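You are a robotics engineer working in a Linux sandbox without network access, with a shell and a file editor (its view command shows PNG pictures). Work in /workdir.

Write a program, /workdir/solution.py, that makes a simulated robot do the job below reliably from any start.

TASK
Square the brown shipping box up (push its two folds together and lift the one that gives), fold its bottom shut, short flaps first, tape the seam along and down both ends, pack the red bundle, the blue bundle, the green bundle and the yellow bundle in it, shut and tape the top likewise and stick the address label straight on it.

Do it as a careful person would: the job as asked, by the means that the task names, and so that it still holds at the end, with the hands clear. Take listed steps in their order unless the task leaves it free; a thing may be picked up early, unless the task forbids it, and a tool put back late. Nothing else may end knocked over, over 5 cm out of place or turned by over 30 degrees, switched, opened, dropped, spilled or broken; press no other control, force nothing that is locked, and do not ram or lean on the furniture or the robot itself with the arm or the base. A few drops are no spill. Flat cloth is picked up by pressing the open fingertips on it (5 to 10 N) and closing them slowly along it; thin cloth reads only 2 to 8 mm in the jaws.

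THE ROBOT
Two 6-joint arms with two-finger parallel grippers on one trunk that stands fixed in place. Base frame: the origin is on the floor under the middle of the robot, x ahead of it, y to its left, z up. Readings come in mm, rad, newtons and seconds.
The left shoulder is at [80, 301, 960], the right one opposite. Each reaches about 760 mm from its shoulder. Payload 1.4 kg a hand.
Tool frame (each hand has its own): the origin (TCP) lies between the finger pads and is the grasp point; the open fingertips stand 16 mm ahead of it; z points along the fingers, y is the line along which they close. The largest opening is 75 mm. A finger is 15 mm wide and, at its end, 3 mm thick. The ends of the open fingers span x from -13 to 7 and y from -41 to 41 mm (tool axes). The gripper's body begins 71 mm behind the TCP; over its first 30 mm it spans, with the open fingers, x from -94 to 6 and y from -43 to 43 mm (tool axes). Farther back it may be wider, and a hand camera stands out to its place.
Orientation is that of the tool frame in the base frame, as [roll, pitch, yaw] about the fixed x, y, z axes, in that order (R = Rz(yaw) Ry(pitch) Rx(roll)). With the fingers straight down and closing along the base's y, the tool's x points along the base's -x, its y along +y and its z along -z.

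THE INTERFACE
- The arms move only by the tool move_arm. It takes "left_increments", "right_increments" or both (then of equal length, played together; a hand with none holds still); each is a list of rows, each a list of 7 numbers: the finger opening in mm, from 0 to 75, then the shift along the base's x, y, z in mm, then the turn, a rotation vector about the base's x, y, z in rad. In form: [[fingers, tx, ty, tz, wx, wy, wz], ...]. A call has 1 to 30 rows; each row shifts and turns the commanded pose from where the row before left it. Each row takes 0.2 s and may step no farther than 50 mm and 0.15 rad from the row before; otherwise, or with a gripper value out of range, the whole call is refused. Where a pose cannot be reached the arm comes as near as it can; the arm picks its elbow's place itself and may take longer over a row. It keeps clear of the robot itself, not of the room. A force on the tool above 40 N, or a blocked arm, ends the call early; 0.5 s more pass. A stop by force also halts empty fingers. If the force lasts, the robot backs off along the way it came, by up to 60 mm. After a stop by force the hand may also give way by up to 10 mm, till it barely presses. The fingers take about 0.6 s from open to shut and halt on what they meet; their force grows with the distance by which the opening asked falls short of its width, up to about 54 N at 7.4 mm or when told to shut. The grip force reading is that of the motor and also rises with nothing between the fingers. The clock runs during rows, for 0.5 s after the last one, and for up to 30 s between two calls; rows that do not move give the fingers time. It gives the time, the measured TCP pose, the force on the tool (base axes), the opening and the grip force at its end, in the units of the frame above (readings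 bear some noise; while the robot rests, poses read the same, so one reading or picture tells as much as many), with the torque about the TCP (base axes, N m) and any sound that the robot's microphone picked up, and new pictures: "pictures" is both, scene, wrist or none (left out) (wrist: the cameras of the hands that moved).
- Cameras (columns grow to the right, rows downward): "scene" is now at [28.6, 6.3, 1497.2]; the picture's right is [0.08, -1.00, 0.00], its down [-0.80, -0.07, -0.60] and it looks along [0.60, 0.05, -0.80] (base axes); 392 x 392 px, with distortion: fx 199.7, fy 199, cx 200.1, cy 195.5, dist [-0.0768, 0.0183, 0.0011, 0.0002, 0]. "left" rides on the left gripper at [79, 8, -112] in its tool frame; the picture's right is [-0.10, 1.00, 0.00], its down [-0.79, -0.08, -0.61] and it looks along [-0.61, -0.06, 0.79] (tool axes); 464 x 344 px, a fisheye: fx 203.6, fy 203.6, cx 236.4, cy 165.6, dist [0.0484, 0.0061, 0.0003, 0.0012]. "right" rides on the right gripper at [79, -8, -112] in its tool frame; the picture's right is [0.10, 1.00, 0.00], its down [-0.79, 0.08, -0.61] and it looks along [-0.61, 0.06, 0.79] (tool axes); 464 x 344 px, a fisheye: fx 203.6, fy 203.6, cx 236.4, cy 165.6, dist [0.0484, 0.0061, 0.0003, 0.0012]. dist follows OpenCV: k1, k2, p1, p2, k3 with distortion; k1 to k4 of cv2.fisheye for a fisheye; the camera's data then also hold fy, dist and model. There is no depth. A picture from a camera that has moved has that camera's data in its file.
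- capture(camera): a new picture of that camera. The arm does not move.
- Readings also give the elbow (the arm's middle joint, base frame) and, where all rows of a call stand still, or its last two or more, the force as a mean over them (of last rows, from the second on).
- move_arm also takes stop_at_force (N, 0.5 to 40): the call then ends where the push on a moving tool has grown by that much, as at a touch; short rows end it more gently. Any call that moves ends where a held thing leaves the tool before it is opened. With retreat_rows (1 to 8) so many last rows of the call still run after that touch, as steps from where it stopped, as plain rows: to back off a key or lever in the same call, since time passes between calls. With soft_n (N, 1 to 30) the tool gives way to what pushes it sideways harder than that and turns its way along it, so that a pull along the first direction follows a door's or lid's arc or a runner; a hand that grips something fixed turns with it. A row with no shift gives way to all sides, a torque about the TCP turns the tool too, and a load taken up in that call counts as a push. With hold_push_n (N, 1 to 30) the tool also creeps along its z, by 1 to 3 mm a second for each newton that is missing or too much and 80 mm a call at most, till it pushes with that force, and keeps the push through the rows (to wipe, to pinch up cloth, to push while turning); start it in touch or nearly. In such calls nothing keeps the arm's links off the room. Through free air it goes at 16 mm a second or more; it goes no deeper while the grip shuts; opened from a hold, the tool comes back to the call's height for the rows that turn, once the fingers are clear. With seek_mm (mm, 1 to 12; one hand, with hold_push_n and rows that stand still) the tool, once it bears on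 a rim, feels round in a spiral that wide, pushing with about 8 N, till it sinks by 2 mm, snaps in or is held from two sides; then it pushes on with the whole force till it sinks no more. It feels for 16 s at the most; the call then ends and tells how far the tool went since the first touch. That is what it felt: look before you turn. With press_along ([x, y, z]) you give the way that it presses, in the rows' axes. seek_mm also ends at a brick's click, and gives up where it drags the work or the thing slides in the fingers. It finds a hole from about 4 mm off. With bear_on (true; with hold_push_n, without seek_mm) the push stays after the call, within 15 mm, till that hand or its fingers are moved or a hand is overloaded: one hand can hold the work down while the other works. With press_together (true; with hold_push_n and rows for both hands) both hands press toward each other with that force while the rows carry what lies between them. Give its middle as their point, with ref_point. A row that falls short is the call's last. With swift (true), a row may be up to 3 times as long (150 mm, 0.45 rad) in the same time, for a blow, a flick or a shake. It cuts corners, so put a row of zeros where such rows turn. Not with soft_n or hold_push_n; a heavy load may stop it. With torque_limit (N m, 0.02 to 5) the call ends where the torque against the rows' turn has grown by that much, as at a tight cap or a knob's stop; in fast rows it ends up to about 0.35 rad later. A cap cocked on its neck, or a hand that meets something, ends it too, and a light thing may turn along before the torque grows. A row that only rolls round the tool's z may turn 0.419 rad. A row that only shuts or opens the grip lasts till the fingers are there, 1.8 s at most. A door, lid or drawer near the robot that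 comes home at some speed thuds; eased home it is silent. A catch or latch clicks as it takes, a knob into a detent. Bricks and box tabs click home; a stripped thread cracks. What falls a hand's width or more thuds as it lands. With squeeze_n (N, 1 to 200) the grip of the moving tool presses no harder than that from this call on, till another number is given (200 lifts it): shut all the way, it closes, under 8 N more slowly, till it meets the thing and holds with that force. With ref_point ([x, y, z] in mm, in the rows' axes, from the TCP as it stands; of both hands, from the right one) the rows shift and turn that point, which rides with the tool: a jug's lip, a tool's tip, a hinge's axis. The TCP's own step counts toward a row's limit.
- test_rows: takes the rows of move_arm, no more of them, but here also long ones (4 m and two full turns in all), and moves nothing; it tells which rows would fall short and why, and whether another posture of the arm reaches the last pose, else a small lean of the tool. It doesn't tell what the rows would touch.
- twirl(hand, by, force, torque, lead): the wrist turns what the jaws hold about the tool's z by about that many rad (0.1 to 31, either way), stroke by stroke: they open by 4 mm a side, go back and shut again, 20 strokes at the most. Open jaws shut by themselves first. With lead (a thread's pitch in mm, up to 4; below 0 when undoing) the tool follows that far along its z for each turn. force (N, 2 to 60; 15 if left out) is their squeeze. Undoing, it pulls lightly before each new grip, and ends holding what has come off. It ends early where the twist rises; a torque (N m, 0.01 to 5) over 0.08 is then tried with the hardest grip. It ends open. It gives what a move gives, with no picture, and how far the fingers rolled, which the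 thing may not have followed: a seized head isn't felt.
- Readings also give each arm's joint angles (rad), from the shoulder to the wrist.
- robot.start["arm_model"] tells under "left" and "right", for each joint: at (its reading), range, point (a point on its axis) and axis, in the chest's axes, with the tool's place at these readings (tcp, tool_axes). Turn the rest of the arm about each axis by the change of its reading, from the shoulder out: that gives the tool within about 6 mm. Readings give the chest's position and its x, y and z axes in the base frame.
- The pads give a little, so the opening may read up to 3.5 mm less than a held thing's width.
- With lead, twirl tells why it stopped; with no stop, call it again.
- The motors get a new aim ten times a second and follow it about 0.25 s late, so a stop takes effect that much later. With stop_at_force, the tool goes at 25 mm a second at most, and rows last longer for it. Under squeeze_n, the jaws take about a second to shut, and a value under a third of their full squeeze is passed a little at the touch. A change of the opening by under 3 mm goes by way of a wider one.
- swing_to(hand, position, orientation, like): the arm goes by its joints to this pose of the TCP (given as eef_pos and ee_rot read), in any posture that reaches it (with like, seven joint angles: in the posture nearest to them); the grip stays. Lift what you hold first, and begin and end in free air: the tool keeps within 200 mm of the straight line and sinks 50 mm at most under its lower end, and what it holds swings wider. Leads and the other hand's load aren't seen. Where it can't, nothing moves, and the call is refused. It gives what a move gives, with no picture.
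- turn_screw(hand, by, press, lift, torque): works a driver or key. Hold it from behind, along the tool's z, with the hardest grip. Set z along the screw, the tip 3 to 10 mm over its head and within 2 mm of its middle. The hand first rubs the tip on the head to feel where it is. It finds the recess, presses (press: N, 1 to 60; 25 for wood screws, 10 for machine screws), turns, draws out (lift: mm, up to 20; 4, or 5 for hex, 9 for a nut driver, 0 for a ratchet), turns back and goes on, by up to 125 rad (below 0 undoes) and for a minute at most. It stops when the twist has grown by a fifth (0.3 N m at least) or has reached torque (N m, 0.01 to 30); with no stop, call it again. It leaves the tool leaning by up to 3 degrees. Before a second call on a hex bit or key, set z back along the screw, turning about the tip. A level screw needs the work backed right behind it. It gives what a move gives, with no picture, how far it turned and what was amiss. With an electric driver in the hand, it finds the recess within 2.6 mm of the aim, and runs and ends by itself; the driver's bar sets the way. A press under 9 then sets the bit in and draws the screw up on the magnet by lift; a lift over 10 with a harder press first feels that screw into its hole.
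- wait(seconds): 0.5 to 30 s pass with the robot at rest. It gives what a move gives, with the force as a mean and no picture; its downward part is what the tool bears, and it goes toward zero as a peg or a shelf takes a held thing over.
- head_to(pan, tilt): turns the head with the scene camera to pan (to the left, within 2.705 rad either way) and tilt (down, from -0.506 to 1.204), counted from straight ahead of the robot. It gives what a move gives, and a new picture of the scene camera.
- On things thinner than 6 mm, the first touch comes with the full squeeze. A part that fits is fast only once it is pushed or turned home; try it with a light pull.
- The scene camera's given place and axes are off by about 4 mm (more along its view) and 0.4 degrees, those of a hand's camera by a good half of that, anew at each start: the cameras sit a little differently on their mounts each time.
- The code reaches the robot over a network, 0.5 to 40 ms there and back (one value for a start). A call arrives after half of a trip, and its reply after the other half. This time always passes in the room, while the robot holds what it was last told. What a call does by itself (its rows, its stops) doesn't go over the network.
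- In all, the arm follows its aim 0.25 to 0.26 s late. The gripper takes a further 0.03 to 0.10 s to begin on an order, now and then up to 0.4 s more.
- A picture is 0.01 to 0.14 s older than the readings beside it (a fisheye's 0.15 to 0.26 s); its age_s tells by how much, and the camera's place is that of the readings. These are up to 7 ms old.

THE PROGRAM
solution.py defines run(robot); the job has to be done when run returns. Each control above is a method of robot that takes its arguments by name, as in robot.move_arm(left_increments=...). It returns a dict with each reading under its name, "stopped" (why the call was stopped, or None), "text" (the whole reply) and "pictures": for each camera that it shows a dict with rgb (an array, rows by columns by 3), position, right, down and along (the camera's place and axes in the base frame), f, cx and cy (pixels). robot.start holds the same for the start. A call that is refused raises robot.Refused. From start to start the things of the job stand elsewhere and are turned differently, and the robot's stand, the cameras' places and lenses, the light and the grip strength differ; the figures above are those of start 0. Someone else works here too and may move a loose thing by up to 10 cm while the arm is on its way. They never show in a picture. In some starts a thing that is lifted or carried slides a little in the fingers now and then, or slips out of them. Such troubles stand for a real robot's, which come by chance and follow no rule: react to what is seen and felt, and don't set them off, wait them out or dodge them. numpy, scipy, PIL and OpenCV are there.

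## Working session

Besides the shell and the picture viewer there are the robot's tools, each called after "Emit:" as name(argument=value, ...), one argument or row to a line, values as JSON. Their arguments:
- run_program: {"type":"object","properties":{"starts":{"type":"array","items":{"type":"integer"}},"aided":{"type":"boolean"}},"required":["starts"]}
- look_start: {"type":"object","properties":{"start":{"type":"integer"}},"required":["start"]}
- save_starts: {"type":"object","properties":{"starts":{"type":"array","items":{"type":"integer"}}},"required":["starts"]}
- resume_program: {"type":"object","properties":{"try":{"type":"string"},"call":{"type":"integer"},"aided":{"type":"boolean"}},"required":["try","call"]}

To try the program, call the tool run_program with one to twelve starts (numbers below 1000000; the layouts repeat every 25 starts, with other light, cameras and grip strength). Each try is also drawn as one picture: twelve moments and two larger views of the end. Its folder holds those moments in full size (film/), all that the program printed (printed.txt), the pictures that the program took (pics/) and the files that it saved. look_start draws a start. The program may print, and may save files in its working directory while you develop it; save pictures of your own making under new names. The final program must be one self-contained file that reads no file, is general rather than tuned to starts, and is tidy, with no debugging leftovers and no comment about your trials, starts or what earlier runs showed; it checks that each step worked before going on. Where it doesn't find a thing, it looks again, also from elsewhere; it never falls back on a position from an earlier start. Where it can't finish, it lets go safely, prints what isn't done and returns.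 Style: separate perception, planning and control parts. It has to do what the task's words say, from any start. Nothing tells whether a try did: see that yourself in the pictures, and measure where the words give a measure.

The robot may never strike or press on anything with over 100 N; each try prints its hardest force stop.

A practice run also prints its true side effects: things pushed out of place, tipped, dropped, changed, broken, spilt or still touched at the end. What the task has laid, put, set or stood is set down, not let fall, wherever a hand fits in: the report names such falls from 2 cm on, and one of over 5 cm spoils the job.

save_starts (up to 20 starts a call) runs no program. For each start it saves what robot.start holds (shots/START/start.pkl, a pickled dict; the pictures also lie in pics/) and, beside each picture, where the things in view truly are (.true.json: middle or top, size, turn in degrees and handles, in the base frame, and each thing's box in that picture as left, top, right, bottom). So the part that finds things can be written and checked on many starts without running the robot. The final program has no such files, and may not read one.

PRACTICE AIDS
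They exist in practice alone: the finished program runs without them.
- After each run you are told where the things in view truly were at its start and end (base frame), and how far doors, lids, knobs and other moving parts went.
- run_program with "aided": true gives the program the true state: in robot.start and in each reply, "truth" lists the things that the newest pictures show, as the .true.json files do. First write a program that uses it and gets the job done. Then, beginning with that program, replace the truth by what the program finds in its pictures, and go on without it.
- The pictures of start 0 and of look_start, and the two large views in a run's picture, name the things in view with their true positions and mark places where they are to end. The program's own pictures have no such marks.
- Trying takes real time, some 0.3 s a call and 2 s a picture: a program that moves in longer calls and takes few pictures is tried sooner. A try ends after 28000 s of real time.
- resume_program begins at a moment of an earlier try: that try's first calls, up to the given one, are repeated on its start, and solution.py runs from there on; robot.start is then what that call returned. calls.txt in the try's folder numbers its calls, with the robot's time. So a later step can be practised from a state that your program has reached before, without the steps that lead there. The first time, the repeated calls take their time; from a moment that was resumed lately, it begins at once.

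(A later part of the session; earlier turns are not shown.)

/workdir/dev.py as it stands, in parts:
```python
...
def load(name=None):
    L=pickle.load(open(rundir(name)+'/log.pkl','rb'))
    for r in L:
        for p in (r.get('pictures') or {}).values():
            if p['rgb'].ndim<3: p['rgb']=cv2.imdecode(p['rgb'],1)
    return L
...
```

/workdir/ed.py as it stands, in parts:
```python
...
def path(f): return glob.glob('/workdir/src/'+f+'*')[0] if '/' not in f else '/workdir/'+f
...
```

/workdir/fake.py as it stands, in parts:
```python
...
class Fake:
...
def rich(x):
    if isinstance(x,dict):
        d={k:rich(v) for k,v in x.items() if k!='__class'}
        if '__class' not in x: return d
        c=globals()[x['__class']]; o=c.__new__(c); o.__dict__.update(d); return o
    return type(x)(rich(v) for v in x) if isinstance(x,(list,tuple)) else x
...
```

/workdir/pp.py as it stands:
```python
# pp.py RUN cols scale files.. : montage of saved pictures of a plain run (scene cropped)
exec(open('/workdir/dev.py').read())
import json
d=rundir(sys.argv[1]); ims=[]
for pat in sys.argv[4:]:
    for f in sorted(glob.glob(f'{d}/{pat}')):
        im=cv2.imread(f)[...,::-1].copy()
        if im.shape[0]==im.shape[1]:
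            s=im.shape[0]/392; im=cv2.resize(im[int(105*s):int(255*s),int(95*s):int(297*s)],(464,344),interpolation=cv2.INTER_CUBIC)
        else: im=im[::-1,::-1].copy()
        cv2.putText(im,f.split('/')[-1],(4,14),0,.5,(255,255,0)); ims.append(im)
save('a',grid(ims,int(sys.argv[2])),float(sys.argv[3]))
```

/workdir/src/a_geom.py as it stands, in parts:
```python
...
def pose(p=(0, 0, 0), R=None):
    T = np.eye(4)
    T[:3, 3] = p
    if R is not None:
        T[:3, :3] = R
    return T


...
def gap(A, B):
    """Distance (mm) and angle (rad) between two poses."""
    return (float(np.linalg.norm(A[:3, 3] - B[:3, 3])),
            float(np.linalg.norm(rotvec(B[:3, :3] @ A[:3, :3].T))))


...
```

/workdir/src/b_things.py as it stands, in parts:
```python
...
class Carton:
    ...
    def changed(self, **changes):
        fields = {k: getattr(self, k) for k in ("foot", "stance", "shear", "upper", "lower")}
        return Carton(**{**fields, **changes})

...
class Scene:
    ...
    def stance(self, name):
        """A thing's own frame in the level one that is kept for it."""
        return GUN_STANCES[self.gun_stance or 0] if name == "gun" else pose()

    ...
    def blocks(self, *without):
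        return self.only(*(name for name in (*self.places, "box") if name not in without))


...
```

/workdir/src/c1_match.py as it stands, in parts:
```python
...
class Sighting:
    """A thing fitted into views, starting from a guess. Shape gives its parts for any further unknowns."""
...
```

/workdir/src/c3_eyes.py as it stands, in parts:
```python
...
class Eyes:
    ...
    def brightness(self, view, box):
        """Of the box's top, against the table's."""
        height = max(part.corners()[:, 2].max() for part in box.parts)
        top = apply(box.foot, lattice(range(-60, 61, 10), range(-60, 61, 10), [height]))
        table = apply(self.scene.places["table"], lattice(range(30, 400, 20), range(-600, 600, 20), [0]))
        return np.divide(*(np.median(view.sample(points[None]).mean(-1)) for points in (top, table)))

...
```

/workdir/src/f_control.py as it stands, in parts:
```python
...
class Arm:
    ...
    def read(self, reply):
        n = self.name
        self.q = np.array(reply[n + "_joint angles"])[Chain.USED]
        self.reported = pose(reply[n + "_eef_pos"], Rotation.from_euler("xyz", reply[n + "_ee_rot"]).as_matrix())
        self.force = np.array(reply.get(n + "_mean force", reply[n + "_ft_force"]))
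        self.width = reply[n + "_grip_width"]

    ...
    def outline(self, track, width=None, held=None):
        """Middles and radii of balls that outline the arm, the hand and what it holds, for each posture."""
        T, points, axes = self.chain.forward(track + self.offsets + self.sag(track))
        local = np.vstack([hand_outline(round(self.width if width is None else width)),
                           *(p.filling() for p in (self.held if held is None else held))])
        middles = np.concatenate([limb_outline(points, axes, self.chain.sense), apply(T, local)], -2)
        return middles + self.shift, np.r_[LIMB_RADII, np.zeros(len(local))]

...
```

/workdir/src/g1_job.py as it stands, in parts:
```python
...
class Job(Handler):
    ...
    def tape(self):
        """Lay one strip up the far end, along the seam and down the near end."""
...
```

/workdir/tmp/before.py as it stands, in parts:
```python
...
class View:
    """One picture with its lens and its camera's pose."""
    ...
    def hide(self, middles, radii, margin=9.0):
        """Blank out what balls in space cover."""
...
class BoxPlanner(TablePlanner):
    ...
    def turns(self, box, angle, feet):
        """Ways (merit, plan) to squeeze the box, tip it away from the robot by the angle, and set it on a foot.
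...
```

```bash
cd /workdir && sed -n 60,234p src/b_things.py; cat src/c0_view.py
```

```text
    def shows_from(self, eye):
        return apply(inv(self.place), eye)[2] > 0


class Disc(Face, Drum):
    """A round face."""


def bundle_parts(colour):
    return [Block((0, 0, 0), (135, 45, 34)), *(Block((0, y, 0), (38, 0, 34), colour) for y in (-22.5, 22.5)),
            Block((-9, 0, 17), (117, 43, 0), "white"), Drum((45, 0, 17), (44, 44, 0), "white"),
            Block((0, 0, 17), (38, 45, 0), colour), Block((-57, 0, 17), (7, 40, 0), colour)]


LABEL = Block((0, 0, 0), (114, 76, 0), "white")
LEAFLET = Block(pose(R=ry(29)) @ pose((0, 0, 151.5)), (0, 422, 303))
PARTS = {
    "table": [Block((360, 0, -25), (720, 1300, 50))],
    "leaflet": [LEAFLET],
    "feeder": [Block((27, 0, -38), (118, 120, 74), "dark"), LABEL, Block((-45, 0, -38), (20, 72, 74))],
    "label": [Block((5, 0, -12), (104, 76, 28))],       # as it droops from the jaws
    "gun": [Block((135, -20, -27), (230, 25, 4)), Block((225, -15, 0), (25, 40, 54)), Drum(ROLLER, (24, 24, 54)),
            Drum(ROLL, (110, 110, 48), "orange"), Disc(ROLL + 25 * EZ, (76, 76, 2), "blue"),
            Disc(pose(ROLL - 25 * EZ, rx(180)), (76, 76, 2), "blue"), Face(pose((115, 9, -28), rx(180)), (126, 62, 2)),
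            Block((0, 0, 0), (122, 22, 32), "blue")],
    **{colour: bundle_parts(colour) for colour in BUNDLES},
}
BODY = [Block((40, 0, 760), (250, 870, 200)), Drum((-45, 0, 1200), (70, 70, 700))]


def propped(lean, toward):
    """The tape gun, tipped up off its side plate over the edge that lies at that bearing."""
    corners, R = np.vstack([part.corners() for part in PARTS["gun"]]), rz(toward) @ ry(lean) @ rz(-toward)
    edge = corners[(corners @ R[2]).argmin()]
    return placed((*edge[:2], corners[:, 2].min()), R, edge)


def centred(T):
    """The same lean and height, but over the origin and heading along x."""
    return pose(EZ * T[2, 3], rz(-bearing(T[:3, 0])) @ T[:3, :3])


GUN_EDGES = (112, 46, -96)          # those that it can stand on: roll and handle, roll and head, belly
GUN_STANCES = [pose(), centred(propped(176, 180)),      # the right way up, upside down, on edge
               *(centred(propped(90, edge)) for edge in GUN_EDGES)]


class Carton:
    """The box, in the frame of its foot on the table. Its middle has x along the seam, z toward the upper flaps."""
    LENGTH, WIDTH, HEIGHT, FLAP, CARD = 248.0, 178.0, 102.0, 86.0, 4.0
    OPEN, AJAR, SHUT = (0, 0, 0, 0), (88, 88, 51, 51), (90, 90, 90, 90)   # flaps at +x, -x, +y, -y
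    HINGES = [pose(R=rz(turn)) @ pose((out, 0, up))
              for turn, out, up in ((0, 122, 47), (180, 122, 47), (90, 87, 51), (-90, 87, 51))]
    LYING = ry(-90) @ rz(-90)       # on a long wall, with the z end toward the robot
    FLAT, OVERBENT = 2.0, 135.0     # the least and the greatest shear: the angle between the walls at a fold

    def __init__(self, foot, stance=np.eye(3), shear=90.0, upper=OPEN, lower=OPEN):
        self.foot, self.stance, self.shear, self.upper, self.lower = foot, stance, shear, upper, lower
        panels = [p.at(pose(R=stance)) for p in self.panels()]
        height = -min(p.corners()[:, 2].min() for p in panels)
        self.parts = [p.at(pose(EZ * height)) for p in panels]
        self.middle = pose(EZ * height, stance)
        self.lid = self.middle @ pose(EZ * (self.HEIGHT + self.CARD) / 2)      # the middle of the shut upper face
        self.yaw, self.upright = bearing(foot[:3, 0]), abs(stance[2, 2]) > 0.9

    def changed(self, **changes):
        fields = {k: getattr(self, k) for k in ("foot", "stance", "shear", "upper", "lower")}
        return Carton(**{**fields, **changes})

    def bent(self, k, angle):
        return self.changed(upper=(*self.upper[:k], angle, *self.upper[k + 1:]))

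    def panels(self):
        lean = rz(self.shear - 90)
        for k, hinge in enumerate(self.HINGES):
            out = hinge[:3, 0]
            inside = pose(120 * out, lean @ hinge[:3, :3]) if k < 2 else pose(lean @ out * 85, hinge[:3, :3])
            wall, span = inside @ pose(EX * self.CARD / 2), (174 if k < 2 else 244)
            yield Block(wall, (self.CARD, span, 2 * hinge[2, 3]), "brown")
            for end, angle in ((np.eye(3), self.upper[k]), (rx(180), self.lower[k])):
                flap = wall @ pose(R=end) @ pose(EZ * hinge[2, 3], ry(-angle)) @ pose(EZ * self.FLAP / 2)
                yield Block(flap, (self.CARD, span - 8, self.FLAP), "brown")

    def raised(self, shear):
        """The lying box at another shear, with the wall that it lies on where it is."""
        slide = 85 * (math.cos(rad(self.shear)) - math.cos(rad(shear)))
        return self.changed(foot=self.foot @ pose(EY * slide), shear=shear)

    def settled(self):
        """The same box; if it stands on an end, described from the end that is up."""
        if not self.upright:
            return self
        foot = self.foot @ pose(R=rz(wrap(bearing(self.stance[:, 0]) + 45, 180) - 45))
        ends = ((self.shear, self.upper, self.lower) if self.stance[2, 2] > 0 else
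                (180 - self.shear, self.lower, self.upper))
        return Carton(foot, np.eye(3), *ends)

    def flap(self, k, angle):
        """The frame of upper flap k when folded in by angle: z from its hinge to its rim, x outward."""
        return self.middle @ self.HINGES[k] @ pose(R=ry(-angle))


FLAT_BOX = Carton(pose(), Carton.LYING, Carton.FLAT)


class Scene:
    """Where the things were last seen or put."""

    def __init__(self):
        self.places = {"table": pose((200, 0, TABLE + 85))}     # till it is seen: the table with all that is on it
        self.box, self.packed = None, {}                        # packed things lie in the frame of the box's foot
        self.gun_stance = 0                                     # which of its stances, or None if that isn't known

    def knows(self, name):
        return self.box is not None if name == "box" else name in self.places or name in self.packed

    def frame(self, name):
        if name in self.packed:
            return self.box.foot @ self.packed[name]
        return self.box.foot if name == "box" else self.places[name]

    def parts(self, name):
        return (self.box or FLAT_BOX).parts if name == "box" else [p.at(self.stance(name)) for p in PARTS[name]]

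    def stance(self, name):
        """A thing's own frame in the level one that is kept for it."""
        return GUN_STANCES[self.gun_stance or 0] if name == "gun" else pose()

    def put(self, name, place):
        if name == "box":
            self.box = (self.box or FLAT_BOX).changed(foot=place)
        else:
            self.places[name] = place

    def take(self, name):
        del self.places[name]
        if name == "gun":
            self.gun_stance = None

    def on_table(self, place):
        return self.only("table")[0].distance(vec(*place[:2, 3], TABLE)) < 90

    def only(self, *names):
        return [p.at(self.frame(name)) for name in names if self.knows(name) for p in self.parts(name)]

    def blocks(self, *without):
        return self.only(*(name for name in (*self.places, "box") if name not in without))


@lru_cache(64)
def hand_outline(width):
    """Points on the fingers, the gripper's body and the camera, in the tool frame."""
    parts = []
    for s in np.linspace(0, 1, 8):
        across = vec(width / 2, width / 2 + 3 + 27 * s)
        parts.append(lattice(np.linspace(-13 - 77 * s, 6, 2 + int(6 * s)), np.r_[across, -across], [16 - 71 * s]))
    parts.append(lattice(np.linspace(-94, 6, 7), np.linspace(-45, 45, 6), [-71, -101]))
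    turn = np.linspace(0, 2 * np.pi, 10, endpoint=False)
    parts += [np.c_[34 * np.cos(turn) - 44, 34 * np.sin(turn), np.full(10, z)] for z in (-118, -135)]
    parts.append(lattice([73, 97], [-14, 0, 14], [-103, -127]))
    parts.append(lattice(np.arange(10, 70, 12), [-5, 5], [-118]))
    return np.vstack(parts)


LIMB_RADII = np.r_[np.full(6, 45.0), np.full(6, 38.0), 42, 42, 36]


def limb_outline(points, axes, sense):
    """Middles of balls that fill the upper arm (the first six), the forearm and the wrist."""
    s = np.linspace(0, 1, 6, endpoint=False)[:, None]
    shoulder, elbow, knuckle, wrist = (points[..., k:k + 1, :] for k in (1, 2, 3, 4))
    motor = wrist - 45 * sense * axes[..., 4:5, :]
    return np.concatenate([shoulder + s * (elbow - shoulder), elbow + s * (knuckle - elbow), knuckle, wrist, motor], -2)


# ============================================================================
# Perception: pictures and colours
# ============================================================================
COLOURS = {"brown": (33, 0.03, 0.27), "orange": (30, 0.25, 0.5), "red": (3, 0.05, 0.55), "yellow": (53, 0.05, 0.45),
           "green": (122, 0.03, 0.3), "blue": (-143, 0.03, 0.4)}    # hue; saturation from none to all of it


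def ramp(value, none, full):
    return np.clip((value - none) / (full - none), 0, 1)


def lookup(image, pixels):
    return cv2.remap(image, pixels.astype(np.float32), None, cv2.INTER_LINEAR)


def chroma(rgb):
    """Hue and saturation, as a complex number."""
    r, g, b = np.moveaxis(rgb, -1, 0)
    return (2 * r - g - b + 1.732j * (g - b)) / (r + g + b + 12)


def likeness(rgb, colour, level=1.0):
    """How much (0 to 1) each pixel shows of a colour. Level is the brightness of the surroundings."""
    tint = chroma(rgb)
    if colour in COLOURS:
        hue, none, full = COLOURS[colour]
        tint = tint * np.exp(-1j * rad(hue))
        share = ramp(tint.real, none, full) * ramp(np.abs(tint.imag) - 0.15 * tint.real, 0.08, 0.03)
    else:
        limits = (1.05, 1.4) if colour == "white" else (0.95, 0.65)
        share = ramp(rgb.mean(-1) / level, *limits) * ramp(np.abs(tint), 0.3, 0.15)
    return share.astype(np.float32)


class View:
    """One picture with its lens and its camera's pose."""

    def __init__(self, picture, camera="scene"):
        self.camera, self.q = camera, None
        self.rgb = np.asarray(picture["rgb"], np.uint8)
        U, _, Vt = np.linalg.svd(np.column_stack([picture[k] for k in ("right", "down", "along")]))
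        self.pose = self.nominal = pose(picture["position"], U @ Vt)
        self.focal = vec(picture["f"], picture.get("fy", picture["f"]))
        self.centre = vec(picture["cx"], picture["cy"])
        self.fisheye = picture.get("model") == "fisheye"
        self.dist = np.r_[picture.get("dist", []), np.zeros(5)][:5]
        self.clear = np.zeros(self.rgb.shape[:2], np.uint8)     # where the robot doesn't hide the room
        cv2.circle(self.clear, tuple(self.centre.astype(int)), 228 if self.fisheye else 1000, 1, -1)

    def _bend(self, xy):
        k1, k2, p1, p2, k3 = self.dist
        x, y = xy[..., 0], xy[..., 1]
        r2 = np.minimum(x * x + y * y, 4.0)
        g = 1 + r2 * (k1 + r2 * (k2 + r2 * k3))
        return np.stack([x * g + 2 * p1 * x * y + p2 * (r2 + 2 * x * x),
                         y * g + p1 * (r2 + 2 * y * y) + 2 * p2 * x * y], -1)

    def _fish(self, a):
        k, a2 = self.dist, a * a
        return a * (1 + a2 * (k[0] + a2 * (k[1] + a2 * (k[2] + a2 * k[3]))))

    def project(self, points, camera=None):
        c = apply(inv(self.pose if camera is None else camera), points)
        if self.fisheye:
            r = np.maximum(np.hypot(c[..., 0], c[..., 1]), 1e-9)
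            xy = c[..., :2] * (self._fish(np.arctan2(r, c[..., 2])) / r)[..., None]
        else:
            xy = self._bend(c[..., :2] / np.maximum(c[..., 2:], 1.0))
        return xy * self.focal + self.centre

    def sample(self, points, image=None):
        """The picture's values at a grid of points in space."""
        return lookup(self.rgb if image is None else image, self.project(points))

    def hide(self, middles, radii, margin=9.0):
        """Blank out what balls in space cover."""
        local = apply(inv(self.pose), middles)
        far = np.linalg.norm(local, axis=1)
        seen = (far > radii + 50) & (local[:, 2] > 0.3 * far)
        sizes = (radii + margin) * self.focal[0] / (far if self.fisheye else np.maximum(local[:, 2], 1) * 0.85)
        for pixel, size in zip(self.project(middles[seen]).round().astype(int), sizes[seen]):
            cv2.circle(self.clear, tuple(pixel), int(size), 0, -1)
        self.clear = cv2.morphologyEx(self.clear, cv2.MORPH_OPEN, np.ones((7, 7)))

    @cached_property
    def balanced(self):
        """The picture without its colour cast."""
        rgb = self.rgb.astype(np.float32)
        pixels = rgb[(rgb.max(-1) < 245) & (rgb.min(-1) > 55)][::7]
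        tint = chroma(pixels)
        grey = np.abs(tint) <= np.percentile(np.abs(tint), 30)
        for _ in range(4):
            grey = np.abs(tint - tint[grey].mean()) <= max(0.06, np.percentile(np.abs(tint - tint[grey].mean()), 10))
        cast = pixels[grey].mean(0) * np.float32([0.98, 1.0, 1.025])
        return rgb * (cast.mean() / cast)


class Patch:
    """A view redrawn on the x-y plane of a frame."""

    def __init__(self, view, frame, half_size, pitch, hidden_by=()):
        self.frame, self.pitch = frame, pitch
        self.corner, self.eye = -np.array(half_size, float), apply(inv(frame), view.pose[:3, 3])
        x, y = np.meshgrid(*(np.arange(-h, h, pitch) for h in half_size))
        pixels = view.project(apply(frame, np.dstack([x, y, 0 * x])))
        self.rgb, self.clear = lookup(view.balanced, pixels), lookup(view.clear, pixels)
        for block in hidden_by:
            self.paint(self.clear, block.corners(), 0)
        self.level = np.median(self.rgb[self.clear > 0].mean(-1)) + 1 if self.clear.any() else 1.0

    def paint(self, canvas, corners, value):
        """Draw the outline of a convex body, as far as it lies ahead of the camera."""
        rays = apply(inv(self.frame), corners) - self.eye
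        depth = -rays[:, 2:] - 25
        if depth.min() < 0:
            ahead = depth[:, 0] > 0
            a, b, da, db = rays[ahead, None], rays[~ahead], depth[ahead, None], depth[~ahead]
            rays = np.vstack([rays[ahead], *(a + (b - a) * da / (da - db))])
        if len(rays):
            pixels = (self.eye[:2] - rays[:, :2] * self.eye[2] / rays[:, 2:] - self.corner) / self.pitch
            cv2.fillConvexPoly(canvas, cv2.convexHull(np.round(pixels * 16).astype(np.int32)), value, shift=4)

    def evidence(self, colour):
        """For (over 0) or against this colour; 0 where the view is hidden. White in shadow looks like the table."""
        against, favour = (-0.15, 0.4) if colour == "white" else (-1, 1)
        return (against + (favour - against) * likeness(self.rgb, colour, self.level)) * self.clear
```

```bash
cd /workdir && ls -d runs/0[5-7]* | wc -l && ls runs/0[5-7]*/log.pkl | wc -l && cat > turns.py <<'EOF'
# turns.py RUN..: cache each recorded quarter turn (view, scene, after, before) in tmp/turns/
import sys,os; sys.path.insert(0,'/workdir'); RUNS=sys.argv[1:]
exec(open('/workdir/jb.py').read())
os.makedirs('/workdir/tmp/turns',exist_ok=True)
for run in RUNS:
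    try: L=load(run)
    except Exception as e: print(run,'no log'); continue
    prev=None; first=None
    for i,r in enumerate(L):
        if not r.get('state'): continue
        try: st=rich(pickle.loads(r['state']))
        except Exception as e: print(run,e); break
        box=st['scene']['box']
        if first is None and st['job'].get('gun_home') is not None:
            c=[x for x in L[:i+1] if 'scene' in x['pictures']][-1]; first=(c,r['state'])
        if prev is not None and box is not None and abs(abs(box.stance[2,2])-abs(prev.stance[2,2]))>.5 and first:
            c=next((x for x in L[i+1:i+4] if 'scene' in x['pictures']),None)
            if c and 'scene' not in r['pictures'] and 'scene' not in L[i-1]['pictures']:
                last=[x for x in L if x['n']<=c['n'] and 'left_eef_pos' in x][-1]
                pickle.dump(dict(first=first,prev=pstate,state=r['state'],call=c,last={k:v for k,v in last.items() if k not in('pictures','state')}),open(f'/workdir/tmp/turns/{run}_{c["n"]}.pkl','wb'))
        prev=box; pstate=r['state']
EOF
python3 turns.py 078_start71; ls tmp/turns; grep -n "def restore" -A14 fake.py; grep -n "def rich" -A14 dev.py fake.py exp/harness.py | head -40
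```

```text
160
134
078_start71_124.pkl
078_start71_279.pkl
078_start71_308.pkl
078_start71_325.pkl
078_start71_338.pkl
078_start71_355.pkl
45:def restore(job,run,call):
46-    L=[r for r in load(run) if r['n']<=call]; st=rich(pickle.loads(L[-1]['state']))
47-    for a in job.arms: a.__dict__.update(st[a.name])
48-    job.rig.head_mount=st['head']; job.scene.__dict__.update(st['scene']); job.__dict__.update(st['job']); return L
49-def go(i,seed=0,show=None,at=None):
50-    S=layout(i); f=Fake(); job=Job(f); f.rig=job.rig
51-    if seed: jitter(S,seed*100+i)
52-    job.scene.__dict__.update(S.__dict__); job.gun_home=S.places['gun']; sc=job.scene
53-    R=np.random.default_rng(i+seed*100)
54-    for a in job.arms: a.offsets=np.radians([.4,.4,.6,2.5,1,3])*R.normal(size=6); a.shift=R.normal(size=3)*(8,3,3)
55-    job.views=lambda *a,**k:[]; job.eyes.find=lambda n,v,*a,**k:sc.knows(n); log=[]
56-    def shear(v,g): sc.box=g[0] if g[0].upright else g[0].raised(f.shear) if g[0].shear>60 else g[-1]; return sc.box.shear
57-    job.eyes.shear=shear; exec(open('/workdir/fake_eyes.py').read(),globals(),locals())
58-    for m in('pick','drag'):
59-        def w(n,*a,_f=getattr(job,m),_m=m,**k): r=_f(n,*a,**k); log.append(_m[0]+':'+n[:3] if _m=='pick' or n=='box' else 'RAKE%.0f'%deg(math.acos(-a[0].touches[0].local[2,2]))); return r
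fake.py:39:def rich(x):
fake.py-40-    if isinstance(x,dict):
fake.py-41-        d={k:rich(v) for k,v in x.items() if k!='__class'}
fake.py-42-        if '__class' not in x: return d
fake.py-43-        c=globals()[x['__class']]; o=c.__new__(c); o.__dict__.update(d); return o
fake.py-44-    return type(x)(rich(v) for v in x) if isinstance(x,(list,tuple)) else x
fake.py-45-def restore(job,run,call):
fake.py-46-    L=[r for r in load(run) if r['n']<=call]; st=rich(pickle.loads(L[-1]['state']))
fake.py-47-    for a in job.arms: a.__dict__.update(st[a.name])
fake.py-48-    job.rig.head_mount=st['head']; job.scene.__dict__.update(st['scene']); job.__dict__.update(st['job']); return L
fake.py-49-def go(i,seed=0,show=None,at=None):
fake.py-50-    S=layout(i); f=Fake(); job=Job(f); f.rig=job.rig
fake.py-51-    if seed: jitter(S,seed*100+i)
fake.py-52-    job.scene.__dict__.update(S.__dict__); job.gun_home=S.places['gun']; sc=job.scene
fake.py-53-    R=np.random.default_rng(i+seed*100)
```

```bash
cd /workdir && R=$(ls runs/0{57,58,59,6?,7?}_*/log.pkl 2>/dev/null | cut -d/ -f2); echo $R | wc -w; time (echo $R | xargs -n 60 -P2 python3 turns.py); ls tmp/turns | wc -l; du -sh tmp/turns
cat > turns2.py <<'EOF'
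import sys,os,glob; sys.path.insert(0,'/workdir'); FILES=sys.argv[1:]
exec(open('/workdir/jb.py').read())
def case(fn):
    d=pickle.load(open(fn,'rb')); f=Fake(); job=Job(f); f.rig=job.rig
    def setup(state,c,last=None):
        st=rich(pickle.loads(state))
        for a in job.arms:
            a.__dict__.update(st[a.name])
            if last: a.read(last)
        job.scene.__dict__.update(st['scene'])
        v=View(c['pictures']['scene']); v.pose=v.nominal@st['head']
        for a in job.arms: v.hide(*a.outline(a.q))
        return v
    v0=setup(d['first'][1],d['first'][0]); job.eyes.lit_card=job.eyes.brightness(v0,job.scene.box)
    v=setup(d['state'],d['call'],d['last']); after=job.scene.box.changed(); prev=rich(pickle.loads(d['prev']))['scene']['box']
    before=prev.changed(foot=pose(after.foot[:3,3],prev.foot[:3,:3]))
    return job,v,after,before,d
EOF
cat > t3.py <<'EOF'
exec(open('/workdir/turns2.py').read())
for fn in FILES:
    job,v,after,before,d=case(fn); E=job.eyes; out=[]
    for box in(after,before):
        s=Sighting([v],lambda:box.parts,box.foot,job.scene.blocks('box','table')); b=box.changed(foot=s.place)
        out.append('w%.3f d%3.0f lit%.2f tp%.2f'%(s.worth,gap(s.place,box.foot)[0],E.brightness(v,b)/E.lit_card,E.tape(v,b).mean()))
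    kind='stand' if after.upright and after.lower!=after.SHUT else 'half1' if not after.upright else 'half2'
    print(os.path.basename(fn)[:-4].ljust(18),kind,' | '.join(out),flush=True)
EOF
python3 t3.py tmp/turns/078_start71*
```

```text
115
186
172M	tmp/turns
078_start71_124    stand w0.967 d  4 lit1.01 tp0.00 | w0.920 d 52 lit0.92 tp0.00
078_start71_279    half1 w0.793 d112 lit1.12 tp0.00 | w0.911 d182 lit1.15 tp0.00
078_start71_308    half1 w0.878 d  5 lit0.87 tp0.00 | w0.930 d 15 lit0.79 tp0.00
078_start71_325    half1 w0.951 d  4 lit1.22 tp0.08 | w0.931 d 16 lit1.23 tp0.33
078_start71_338    half2 w0.954 d 46 lit1.36 tp0.62 | w0.959 d 57 lit1.35 tp0.21
078_start71_355    half2 w0.954 d 43 lit1.36 tp0.62 | w0.958 d 57 lit1.35 tp0.17Traceback (most recent call last):
  File "/workdir/turns.py", line 15, in <module>
    c=[x for x in L[:i+1] if 'scene' in x['pictures']][-1]; first=(c,r['state'])
      ~~~~~~~~~~~~~~~~~~~~~~~~~~~~~~~~~~~~~~~~~~~~~~~~^^^^
IndexError: list index out of range

real	0m14.640s
user	0m17.517s
sys	0m0.867s
```

```bash
cd /workdir && python3 - <<'EOF'
exec(open('/workdir/dev.py').read())
L=load('078_start71')
for r in L:
    if 268<=r['n']<=330 and r.get('truth'):
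        for t in r['truth']:
            if 'box' in t.get('name','') : print(r['n'],{k:v for k,v in t.items() if k not in('name',)} if r['n']==279 else (t.get('middle') or t.get('top'),t.get('size')))
EOF
python3 pp.py 078_start71 2 1 'film/06_458s.png' 'film/07_505s.png' 'film/08_536s.png' 'film/09_561s.png'
```

```text
268 (None, [240.0, 101.0, 4.0])
268 ([463.0, 27.0, 921.0], [228.0, 158.0])
268 (None, None)
268 (None, None)
268 (None, None)
268 (None, None)
268 (None, None)
268 (None, None)
268 (None, None)
268 (None, None)
268 (None, None)
269 (None, [240.0, 101.0, 4.0])
269 ([463.0, 27.0, 921.0], [228.0, 158.0])
269 (None, None)
269 (None, None)
269 (None, None)
269 (None, None)
269 (None, None)
269 (None, None)
269 (None, None)
269 (None, None)
269 (None, None)
270 (None, [240.0, 101.0, 4.0])
270 ([463.0, 27.0, 921.0], [228.0, 158.0])
270 (None, None)
270 (None, None)
270 (None, None)
270 (None, None)
270 (None, None)
270 (None, None)
270 (None, None)
270 (None, None)
270 (None, None)
271 (None, [240.0, 101.0, 4.0])
271 ([463.0, 27.0, 921.0], [228.0, 158.0])
271 (None, None)
271 (None, None)
271 (None, None)
271 (None, None)
271 (None, None)
271 (None, None)
271 (None, None)
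271 (None, None)
271 (None, None)
272 (None, [240.0, 101.0, 4.0])
272 ([463.0, 27.0, 921.0], [228.0, 158.0])
272 (None, None)
272 (None, None)
272 (None, None)
272 (None, None)
272 (None, None)
272 (None, None)
272 (None, None)
272 (None, None)
272 (None, None)
273 (None, [240.0, 101.0, 4.0])
273 ([463.0, 28.0, 921.0], [228.0, 158.0])
273 (None, None)
273 (None, None)
273 (None, None)
273 (None, None)
273 (None, None)
273 (None, None)
273 (None, None)
273 (None, None)
273 (None, None)
274 (None, [240.0, 101.0, 4.0])
274 ([463.0, 28.0, 921.0], [228.0, 158.0])
274 (None, None)
274 (None, None)
274 (None, None)
274 (None, None)
274 (None, None)
274 (None, None)
274 (None, None)
274 (None, None)
274 (None, None)
275 (None, [240.0, 101.0, 4.0])
275 ([495.0, 26.0, 896.0], [228.0, 158.0])
275 (None, None)
275 (None, None)
275 (None, None)
275 (None, None)
275 (None, None)
275 (None, None)
275 (None, None)
275 (None, None)
275 (None, None)
276 (None, [240.0, 101.0, 4.0])
276 ([495.0, 26.0, 862.0], [228.0, 158.0])
276 (None, None)
276 (None, None)
276 (None, None)
276 (None, None)
276 (None, None)
276 (None, None)
276 (None, None)
276 (None, None)
276 (None, None)
277 (None, [240.0, 101.0, 4.0])
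277 ([495.0, 26.0, 862.0], [228.0, 158.0])
277 (None, None)
277 (None, None)
277 (None, None)
277 (None, None)
277 (None, None)
277 (None, None)
277 (None, None)
277 (None, None)
277 (None, None)
278 (None, [240.0, 101.0, 4.0])
278 ([392.0, 29.0, 893.0], [228.0, 158.0])
278 (None, None)
278 (None, None)
278 (None, None)
278 (None, None)
278 (None, None)
278 (None, None)
278 (None, None)
278 (None, None)
278 (None, None)
279 {'centre': [348.0, -57.0, 870.0], 'size': [240.0, 101.0, 4.0], 'yaw': 5.0, 'tilt': 87, 'foot_top_z': [740.0, 1000.0]}
279 {'top': [389.0, 29.0, 892.0], 'size': [228.0, 158.0], 'yaw': 5.0}
279 {'centre': [394.0, -15.0, 893.0], 'handles': [[378.0, 18.0, 930.0]], 'moves': 'turns', 'axis': [-0.41, -0.04, 0.91], 'pivot': [394.0, -58.0, 891.0], 'now': 90.1, 'shut_open': [90.0, 0.0]}
279 {'centre': [397.0, 73.0, 891.0], 'handles': [[413.0, 39.0, 854.0]], 'moves': 'turns', 'axis': [0.41, 0.04, -0.91], 'pivot': [397.0, 116.0, 893.0], 'now': 90.1, 'shut_open': [90.0, 0.0]}
279 {'centre': [351.0, 117.0, 872.0], 'moves': 'turns', 'axis': [0.91, -0.02, 0.41], 'pivot': [401.0, 120.0, 763.0], 'now': 92.3, 'shut_open': [90.0, 0.0]}
279 {'centre': [360.0, 24.0, 962.0], 'handles': [[375.0, 52.0, 930.0]], 'moves': 'turns', 'axis': [0.02, 1.0, 0.01], 'pivot': [342.0, 24.0, 1001.0], 'now': 89.9, 'shut_open': [90.0, 0.0]}
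279 {'centre': [299.0, 25.0, 982.0], 'moves': 'turns', 'axis': [0.91, -0.02, 0.41], 'pivot': [301.0, 110.0, 981.0], 'now': 87.7, 'shut_open': [90.0, 0.0]}
279 {'centre': [266.0, 119.0, 833.0], 'handles': [[234.0, 119.0, 819.0]], 'moves': 'turns', 'axis': [-0.41, -0.04, 0.91], 'pivot': [305.0, 118.0, 851.0], 'now': 0.1, 'shut_open': [90.0, 0.0]}
279 {'centre': [263.0, -55.0, 831.0], 'handles': [[231.0, -54.0, 817.0]], 'moves': 'turns', 'axis': [0.41, 0.04, -0.91], 'pivot': [302.0, -56.0, 849.0], 'now': -0.1, 'shut_open': [90.0, 0.0]}
279 {'centre': [217.0, 27.0, 944.0], 'handles': [[186.0, 28.0, 930.0]], 'moves': 'turns', 'axis': [-0.02, -1.0, -0.01], 'pivot': [257.0, 26.0, 962.0], 'now': 0.3, 'shut_open': [90.0, 0.0]}
279 {'centre': [318.0, 36.0, 723.0], 'handles': [[287.0, 37.0, 708.0]], 'moves': 'turns', 'axis': [0.02, 1.0, 0.01], 'pivot': [358.0, 36.0, 741.0], 'now': -0.1, 'shut_open': [90.0, 0.0]}
280 (None, [240.0, 101.0, 4.0])
280 ([353.0, 30.0, 880.0], [228.0, 158.0])
280 (None, None)
280 (None, None)
280 (None, None)
280 (None, None)
280 (None, None)
280 (None, None)
280 (None, None)
280 (None, None)
280 (None, None)
281 (None, [240.0, 101.0, 4.0])
281 ([353.0, 30.0, 880.0], [228.0, 158.0])
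281 (None, None)
281 (None, None)
281 (None, None)
281 (None, None)
281 (None, None)
281 (None, None)
281 (None, None)
281 (None, None)
281 (None, None)
282 (None, [240.0, 101.0, 4.0])
282 ([353.0, 30.0, 880.0], [228.0, 158.0])
283 (None, [240.0, 101.0, 4.0])
283 ([353.0, 30.0, 880.0], [228.0, 158.0])
284 (None, [240.0, 101.0, 4.0])
284 ([353.0, 30.0, 880.0], [228.0, 158.0])
285 (None, [240.0, 101.0, 4.0])
285 ([353.0, 30.0, 880.0], [228.0, 158.0])
286 (None, [240.0, 101.0, 4.0])
286 ([353.0, 30.0, 880.0], [228.0, 158.0])
286 (None, None)
286 (None, None)
286 (None, None)
286 (None, None)
286 (None, None)
286 (None, None)
286 (None, None)
286 (None, None)
286 (None, None)
287 (None, [240.0, 101.0, 4.0])
287 ([353.0, 30.0, 880.0], [228.0, 158.0])
287 (None, None)
287 (None, None)
287 (None, None)
287 (None, None)
287 (None, None)
287 (None, None)
287 (None, None)
287 (None, None)
287 (None, None)
288 (None, [240.0, 101.0, 4.0])
288 ([353.0, 30.0, 880.0], [228.0, 158.0])
288 (None, None)
288 (None, None)
288 (None, None)
288 (None, None)
288 (None, None)
288 (None, None)
288 (None, None)
288 (None, None)
288 (None, None)
289 (None, [240.0, 101.0, 4.0])
289 ([353.0, 30.0, 880.0], [228.0, 158.0])
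289 (None, None)
289 (None, None)
289 (None, None)
289 (None, None)
289 (None, None)
289 (None, None)
289 (None, None)
289 (None, None)
289 (None, None)
290 (None, [240.0, 101.0, 4.0])
290 ([353.0, 30.0, 880.0], [228.0, 158.0])
290 (None, None)
290 (None, None)
290 (None, None)
290 (None, None)
290 (None, None)
290 (None, None)
290 (None, None)
290 (None, None)
290 (None, None)
291 (None, [240.0, 101.0, 4.0])
291 ([353.0, 29.0, 880.0], [228.0, 158.0])
291 (None, None)
291 (None, None)
291 (None, None)
291 (None, None)
291 (None, None)
291 (None, None)
291 (None, None)
291 (None, None)
291 (None, None)
292 (None, [240.0, 101.0, 4.0])
292 ([353.0, 24.0, 879.0], [228.0, 158.0])
292 (None, None)
292 (None, None)
292 (None, None)
292 (None, None)
292 (None, None)
292 (None, None)
292 (None, None)
292 (None, None)
292 (None, None)
293 (None, [240.0, 101.0, 4.0])
293 ([551.0, 26.0, 867.0], [228.0, 158.0])
293 (None, None)
293 (None, None)
293 (None, None)
293 (None, None)
293 (None, None)
293 (None, None)
293 (None, None)
293 (None, None)
293 (None, None)
294 (None, [240.0, 101.0, 4.0])
294 ([550.0, 27.0, 867.0], [228.0, 158.0])
294 (None, None)
294 (None, None)
294 (None, None)
294 (None, None)
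294 (None, None)
294 (None, None)
294 (None, None)
294 (None, None)
294 (None, None)
295 (None, [240.0, 101.0, 4.0])
295 ([550.0, 27.0, 867.0], [228.0, 158.0])
295 (None, None)
295 (None, None)
295 (None, None)
295 (None, None)
295 (None, None)
295 (None, None)
295 (None, None)
295 (None, None)
295 (None, None)
296 (None, [240.0, 101.0, 4.0])
296 ([550.0, 27.0, 867.0], [228.0, 158.0])
296 (None, None)
296 (None, None)
296 (None, None)
296 (None, None)
296 (None, None)
296 (None, None)
296 (None, None)
296 (None, None)
296 (None, None)
297 (None, [240.0, 101.0, 4.0])
297 ([550.0, 27.0, 867.0], [228.0, 158.0])
297 (None, None)
297 (None, None)
297 (None, None)
297 (None, None)
297 (None, None)
297 (None, None)
297 (None, None)
297 (None, None)
297 (None, None)
298 (None, [240.0, 101.0, 4.0])
298 ([550.0, 27.0, 867.0], [228.0, 158.0])
298 (None, None)
298 (None, None)
298 (None, None)
298 (None, None)
298 (None, None)
298 (None, None)
298 (None, None)
298 (None, None)
298 (None, None)
299 (None, [240.0, 101.0, 4.0])
299 ([550.0, 27.0, 867.0], [228.0, 158.0])
299 (None, None)
299 (None, None)
299 (None, None)
299 (None, None)
299 (None, None)
299 (None, None)
299 (None, None)
299 (None, None)
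299 (None, None)
300 (None, [240.0, 101.0, 4.0])
300 ([550.0, 27.0, 867.0], [228.0, 158.0])
300 (None, None)
300 (None, None)
300 (None, None)
300 (None, None)
300 (None, None)
300 (None, None)
300 (None, None)
300 (None, None)
300 (None, None)
301 (None, [240.0, 101.0, 4.0])
301 ([550.0, 27.0, 867.0], [228.0, 158.0])
301 (None, None)
301 (None, None)
301 (None, None)
301 (None, None)
301 (None, None)
301 (None, None)
301 (None, None)
301 (None, None)
301 (None, None)
302 (None, [240.0, 101.0, 4.0])
302 ([550.0, 27.0, 867.0], [228.0, 158.0])
302 (None, None)
302 (None, None)
302 (None, None)
302 (None, None)
302 (None, None)
302 (None, None)
302 (None, None)
302 (None, None)
302 (None, None)
303 (None, [240.0, 101.0, 4.0])
303 ([550.0, 26.0, 867.0], [228.0, 158.0])
303 (None, None)
303 (None, None)
303 (None, None)
303 (None, None)
303 (None, None)
303 (None, None)
303 (None, None)
303 (None, None)
303 (None, None)
304 (None, [240.0, 101.0, 4.0])
304 ([418.0, 34.0, 851.0], [228.0, 158.0])
304 (None, None)
304 (None, None)
304 (None, None)
304 (None, None)
304 (None, None)
304 (None, None)
304 (None, None)
304 (None, None)
304 (None, None)
305 (None, [240.0, 101.0, 4.0])
305 ([426.0, 41.0, 817.0], [228.0, 158.0])
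305 (None, None)
305 (None, None)
305 (None, None)
305 (None, None)
305 (None, None)
305 (None, None)
305 (None, None)
305 (None, None)
305 (None, None)
306 (None, [240.0, 101.0, 4.0])
306 ([459.0, 28.0, 748.0], [228.0, 158.0])
306 (None, None)
306 (None, None)
306 (None, None)
306 (None, None)
306 (None, None)
306 (None, None)
306 (None, None)
306 (None, None)
306 (None, None)
307 (None, [240.0, 101.0, 4.0])
307 ([459.0, 28.0, 748.0], [228.0, 158.0])
307 (None, None)
307 (None, None)
307 (None, None)
307 (None, None)
307 (None, None)
307 (None, None)
307 (None, None)
307 (None, None)
307 (None, None)
308 (None, [240.0, 101.0, 4.0])
308 ([459.0, 28.0, 748.0], [228.0, 158.0])
308 (None, None)
308 (None, None)
308 (None, None)
308 (None, None)
308 (None, None)
308 (None, None)
308 (None, None)
308 (None, None)
308 (None, None)
309 (None, [240.0, 101.0, 4.0])
309 ([459.0, 28.0, 748.0], [228.0, 158.0])
309 (None, None)
309 (None, None)
309 (None, None)
309 (None, None)
309 (None, None)
309 (None, None)
309 (None, None)
309 (None, None)
309 (None, None)
310 (None, [240.0, 101.0, 4.0])
310 ([459.0, 28.0, 748.0], [228.0, 158.0])
310 (None, None)
310 (None, None)
310 (None, None)
310 (None, None)
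310 (None, None)
310 (None, None)
310 (None, None)
310 (None, None)
310 (None, None)
311 (None, [240.0, 101.0, 4.0])
311 ([459.0, 28.0, 748.0], [228.0, 158.0])
312 (None, [240.0, 101.0, 4.0])
312 ([459.0, 28.0, 748.0], [228.0, 158.0])
313 (None, [240.0, 101.0, 4.0])
313 ([459.0, 28.0, 748.0], [228.0, 158.0])
314 (None, [240.0, 101.0, 4.0])
314 ([459.0, 28.0, 748.0], [228.0, 158.0])
314 (None, None)
314 (None, None)
314 (None, None)
314 (None, None)
314 (None, None)
314 (None, None)
314 (None, None)
314 (None, None)
314 (None, None)
315 (None, [240.0, 101.0, 4.0])
315 ([459.0, 28.0, 748.0], [228.0, 158.0])
315 (None, None)
315 (None, None)
315 (None, None)
315 (None, None)
315 (None, None)
315 (None, None)
315 (None, None)
315 (None, None)
315 (None, None)
316 (None, [240.0, 101.0, 4.0])
316 ([459.0, 28.0, 748.0], [228.0, 158.0])
316 (None, None)
316 (None, None)
316 (None, None)
316 (None, None)
316 (None, None)
316 (None, None)
316 (None, None)
316 (None, None)
316 (None, None)
317 (None, [240.0, 101.0, 4.0])
317 ([459.0, 28.0, 748.0], [228.0, 158.0])
317 (None, None)
317 (None, None)
317 (None, None)
317 (None, None)
317 (None, None)
317 (None, None)
317 (None, None)
317 (None, None)
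317 (None, None)
318 (None, [240.0, 101.0, 4.0])
318 ([459.0, 28.0, 748.0], [228.0, 158.0])
318 (None, None)
318 (None, None)
318 (None, None)
318 (None, None)
318 (None, None)
318 (None, None)
318 (None, None)
318 (None, None)
318 (None, None)
319 (None, [240.0, 101.0, 4.0])
319 ([459.0, 28.0, 748.0], [228.0, 158.0])
319 (None, None)
319 (None, None)
319 (None, None)
319 (None, None)
319 (None, None)
319 (None, None)
319 (None, None)
319 (None, None)
319 (None, None)
320 (None, [240.0, 101.0, 4.0])
320 ([458.0, 27.0, 748.0], [228.0, 158.0])
320 (None, None)
320 (None, None)
320 (None, None)
320 (None, None)
320 (None, None)
320 (None, None)
320 (None, None)
320 (None, None)
320 (None, None)
321 (None, [240.0, 101.0, 4.0])
321 ([343.0, 35.0, 866.0], [228.0, 158.0])
321 (None, None)
321 (None, None)
321 (None, None)
321 (None, None)
321 (None, None)
321 (None, None)
321 (None, None)
321 (None, None)
321 (None, None)
322 (None, [240.0, 101.0, 4.0])
322 ([339.0, 27.0, 861.0], [228.0, 158.0])
322 (None, None)
322 (None, None)
322 (None, None)
322 (None, None)
322 (None, None)
322 (None, None)
322 (None, None)
322 (None, None)
322 (None, None)
323 (None, [240.0, 101.0, 4.0])
323 ([339.0, 27.0, 861.0], [228.0, 158.0])
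323 (None, None)
323 (None, None)
323 (None, None)
323 (None, None)
323 (None, None)
323 (None, None)
323 (None, None)
323 (None, None)
323 (None, None)
324 (None, [240.0, 101.0, 4.0])
324 ([338.0, 28.0, 860.0], [228.0, 158.0])
324 (None, None)
324 (None, None)
324 (None, None)
324 (None, None)
324 (None, None)
324 (None, None)
324 (None, None)
324 (None, None)
324 (None, None)
325 (None, [240.0, 101.0, 4.0])
325 ([338.0, 28.0, 860.0], [228.0, 158.0])
325 (None, None)
325 (None, None)
325 (None, None)
325 (None, None)
325 (None, None)
325 (None, None)
325 (None, None)
325 (None, None)
325 (None, None)
326 (None, [240.0, 101.0, 4.0])
326 ([338.0, 28.0, 860.0], [228.0, 158.0])
326 (None, None)
326 (None, None)
326 (None, None)
326 (None, None)
326 (None, None)
326 (None, None)
326 (None, None)
326 (None, None)
326 (None, None)
327 (None, [240.0, 101.0, 4.0])
327 ([338.0, 28.0, 860.0], [228.0, 158.0])
327 (None, None)
327 (None, None)
327 (None, None)
327 (None, None)
327 (None, None)
327 (None, None)
327 (None, None)
327 (None, None)
327 (None, None)
328 (None, [240.0, 101.0, 4.0])
328 ([338.0, 28.0, 860.0], [228.0, 158.0])
328 (None, None)
328 (None, None)
328 (None, None)
328 (None, None)
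328 (None, None)
328 (None, None)
328 (None, None)
328 (None, None)
328 (None, None)
329 (None, [240.0, 101.0, 4.0])
329 ([338.0, 28.0, 860.0], [228.0, 158.0])
329 (None, None)
329 (None, None)
329 (None, None)
329 (None, None)
329 (None, None)
329 (None, None)
329 (None, None)
329 (None, None)
329 (None, None)
330 (None, [240.0, 101.0, 4.0])
330 ([338.0, 28.0, 860.0], [228.0, 158.0])
330 (None, None)
330 (None, None)
330 (None, None)
330 (None, None)
330 (None, None)
330 (None, None)
330 (None, None)
330 (None, None)
330 (None, None)
```

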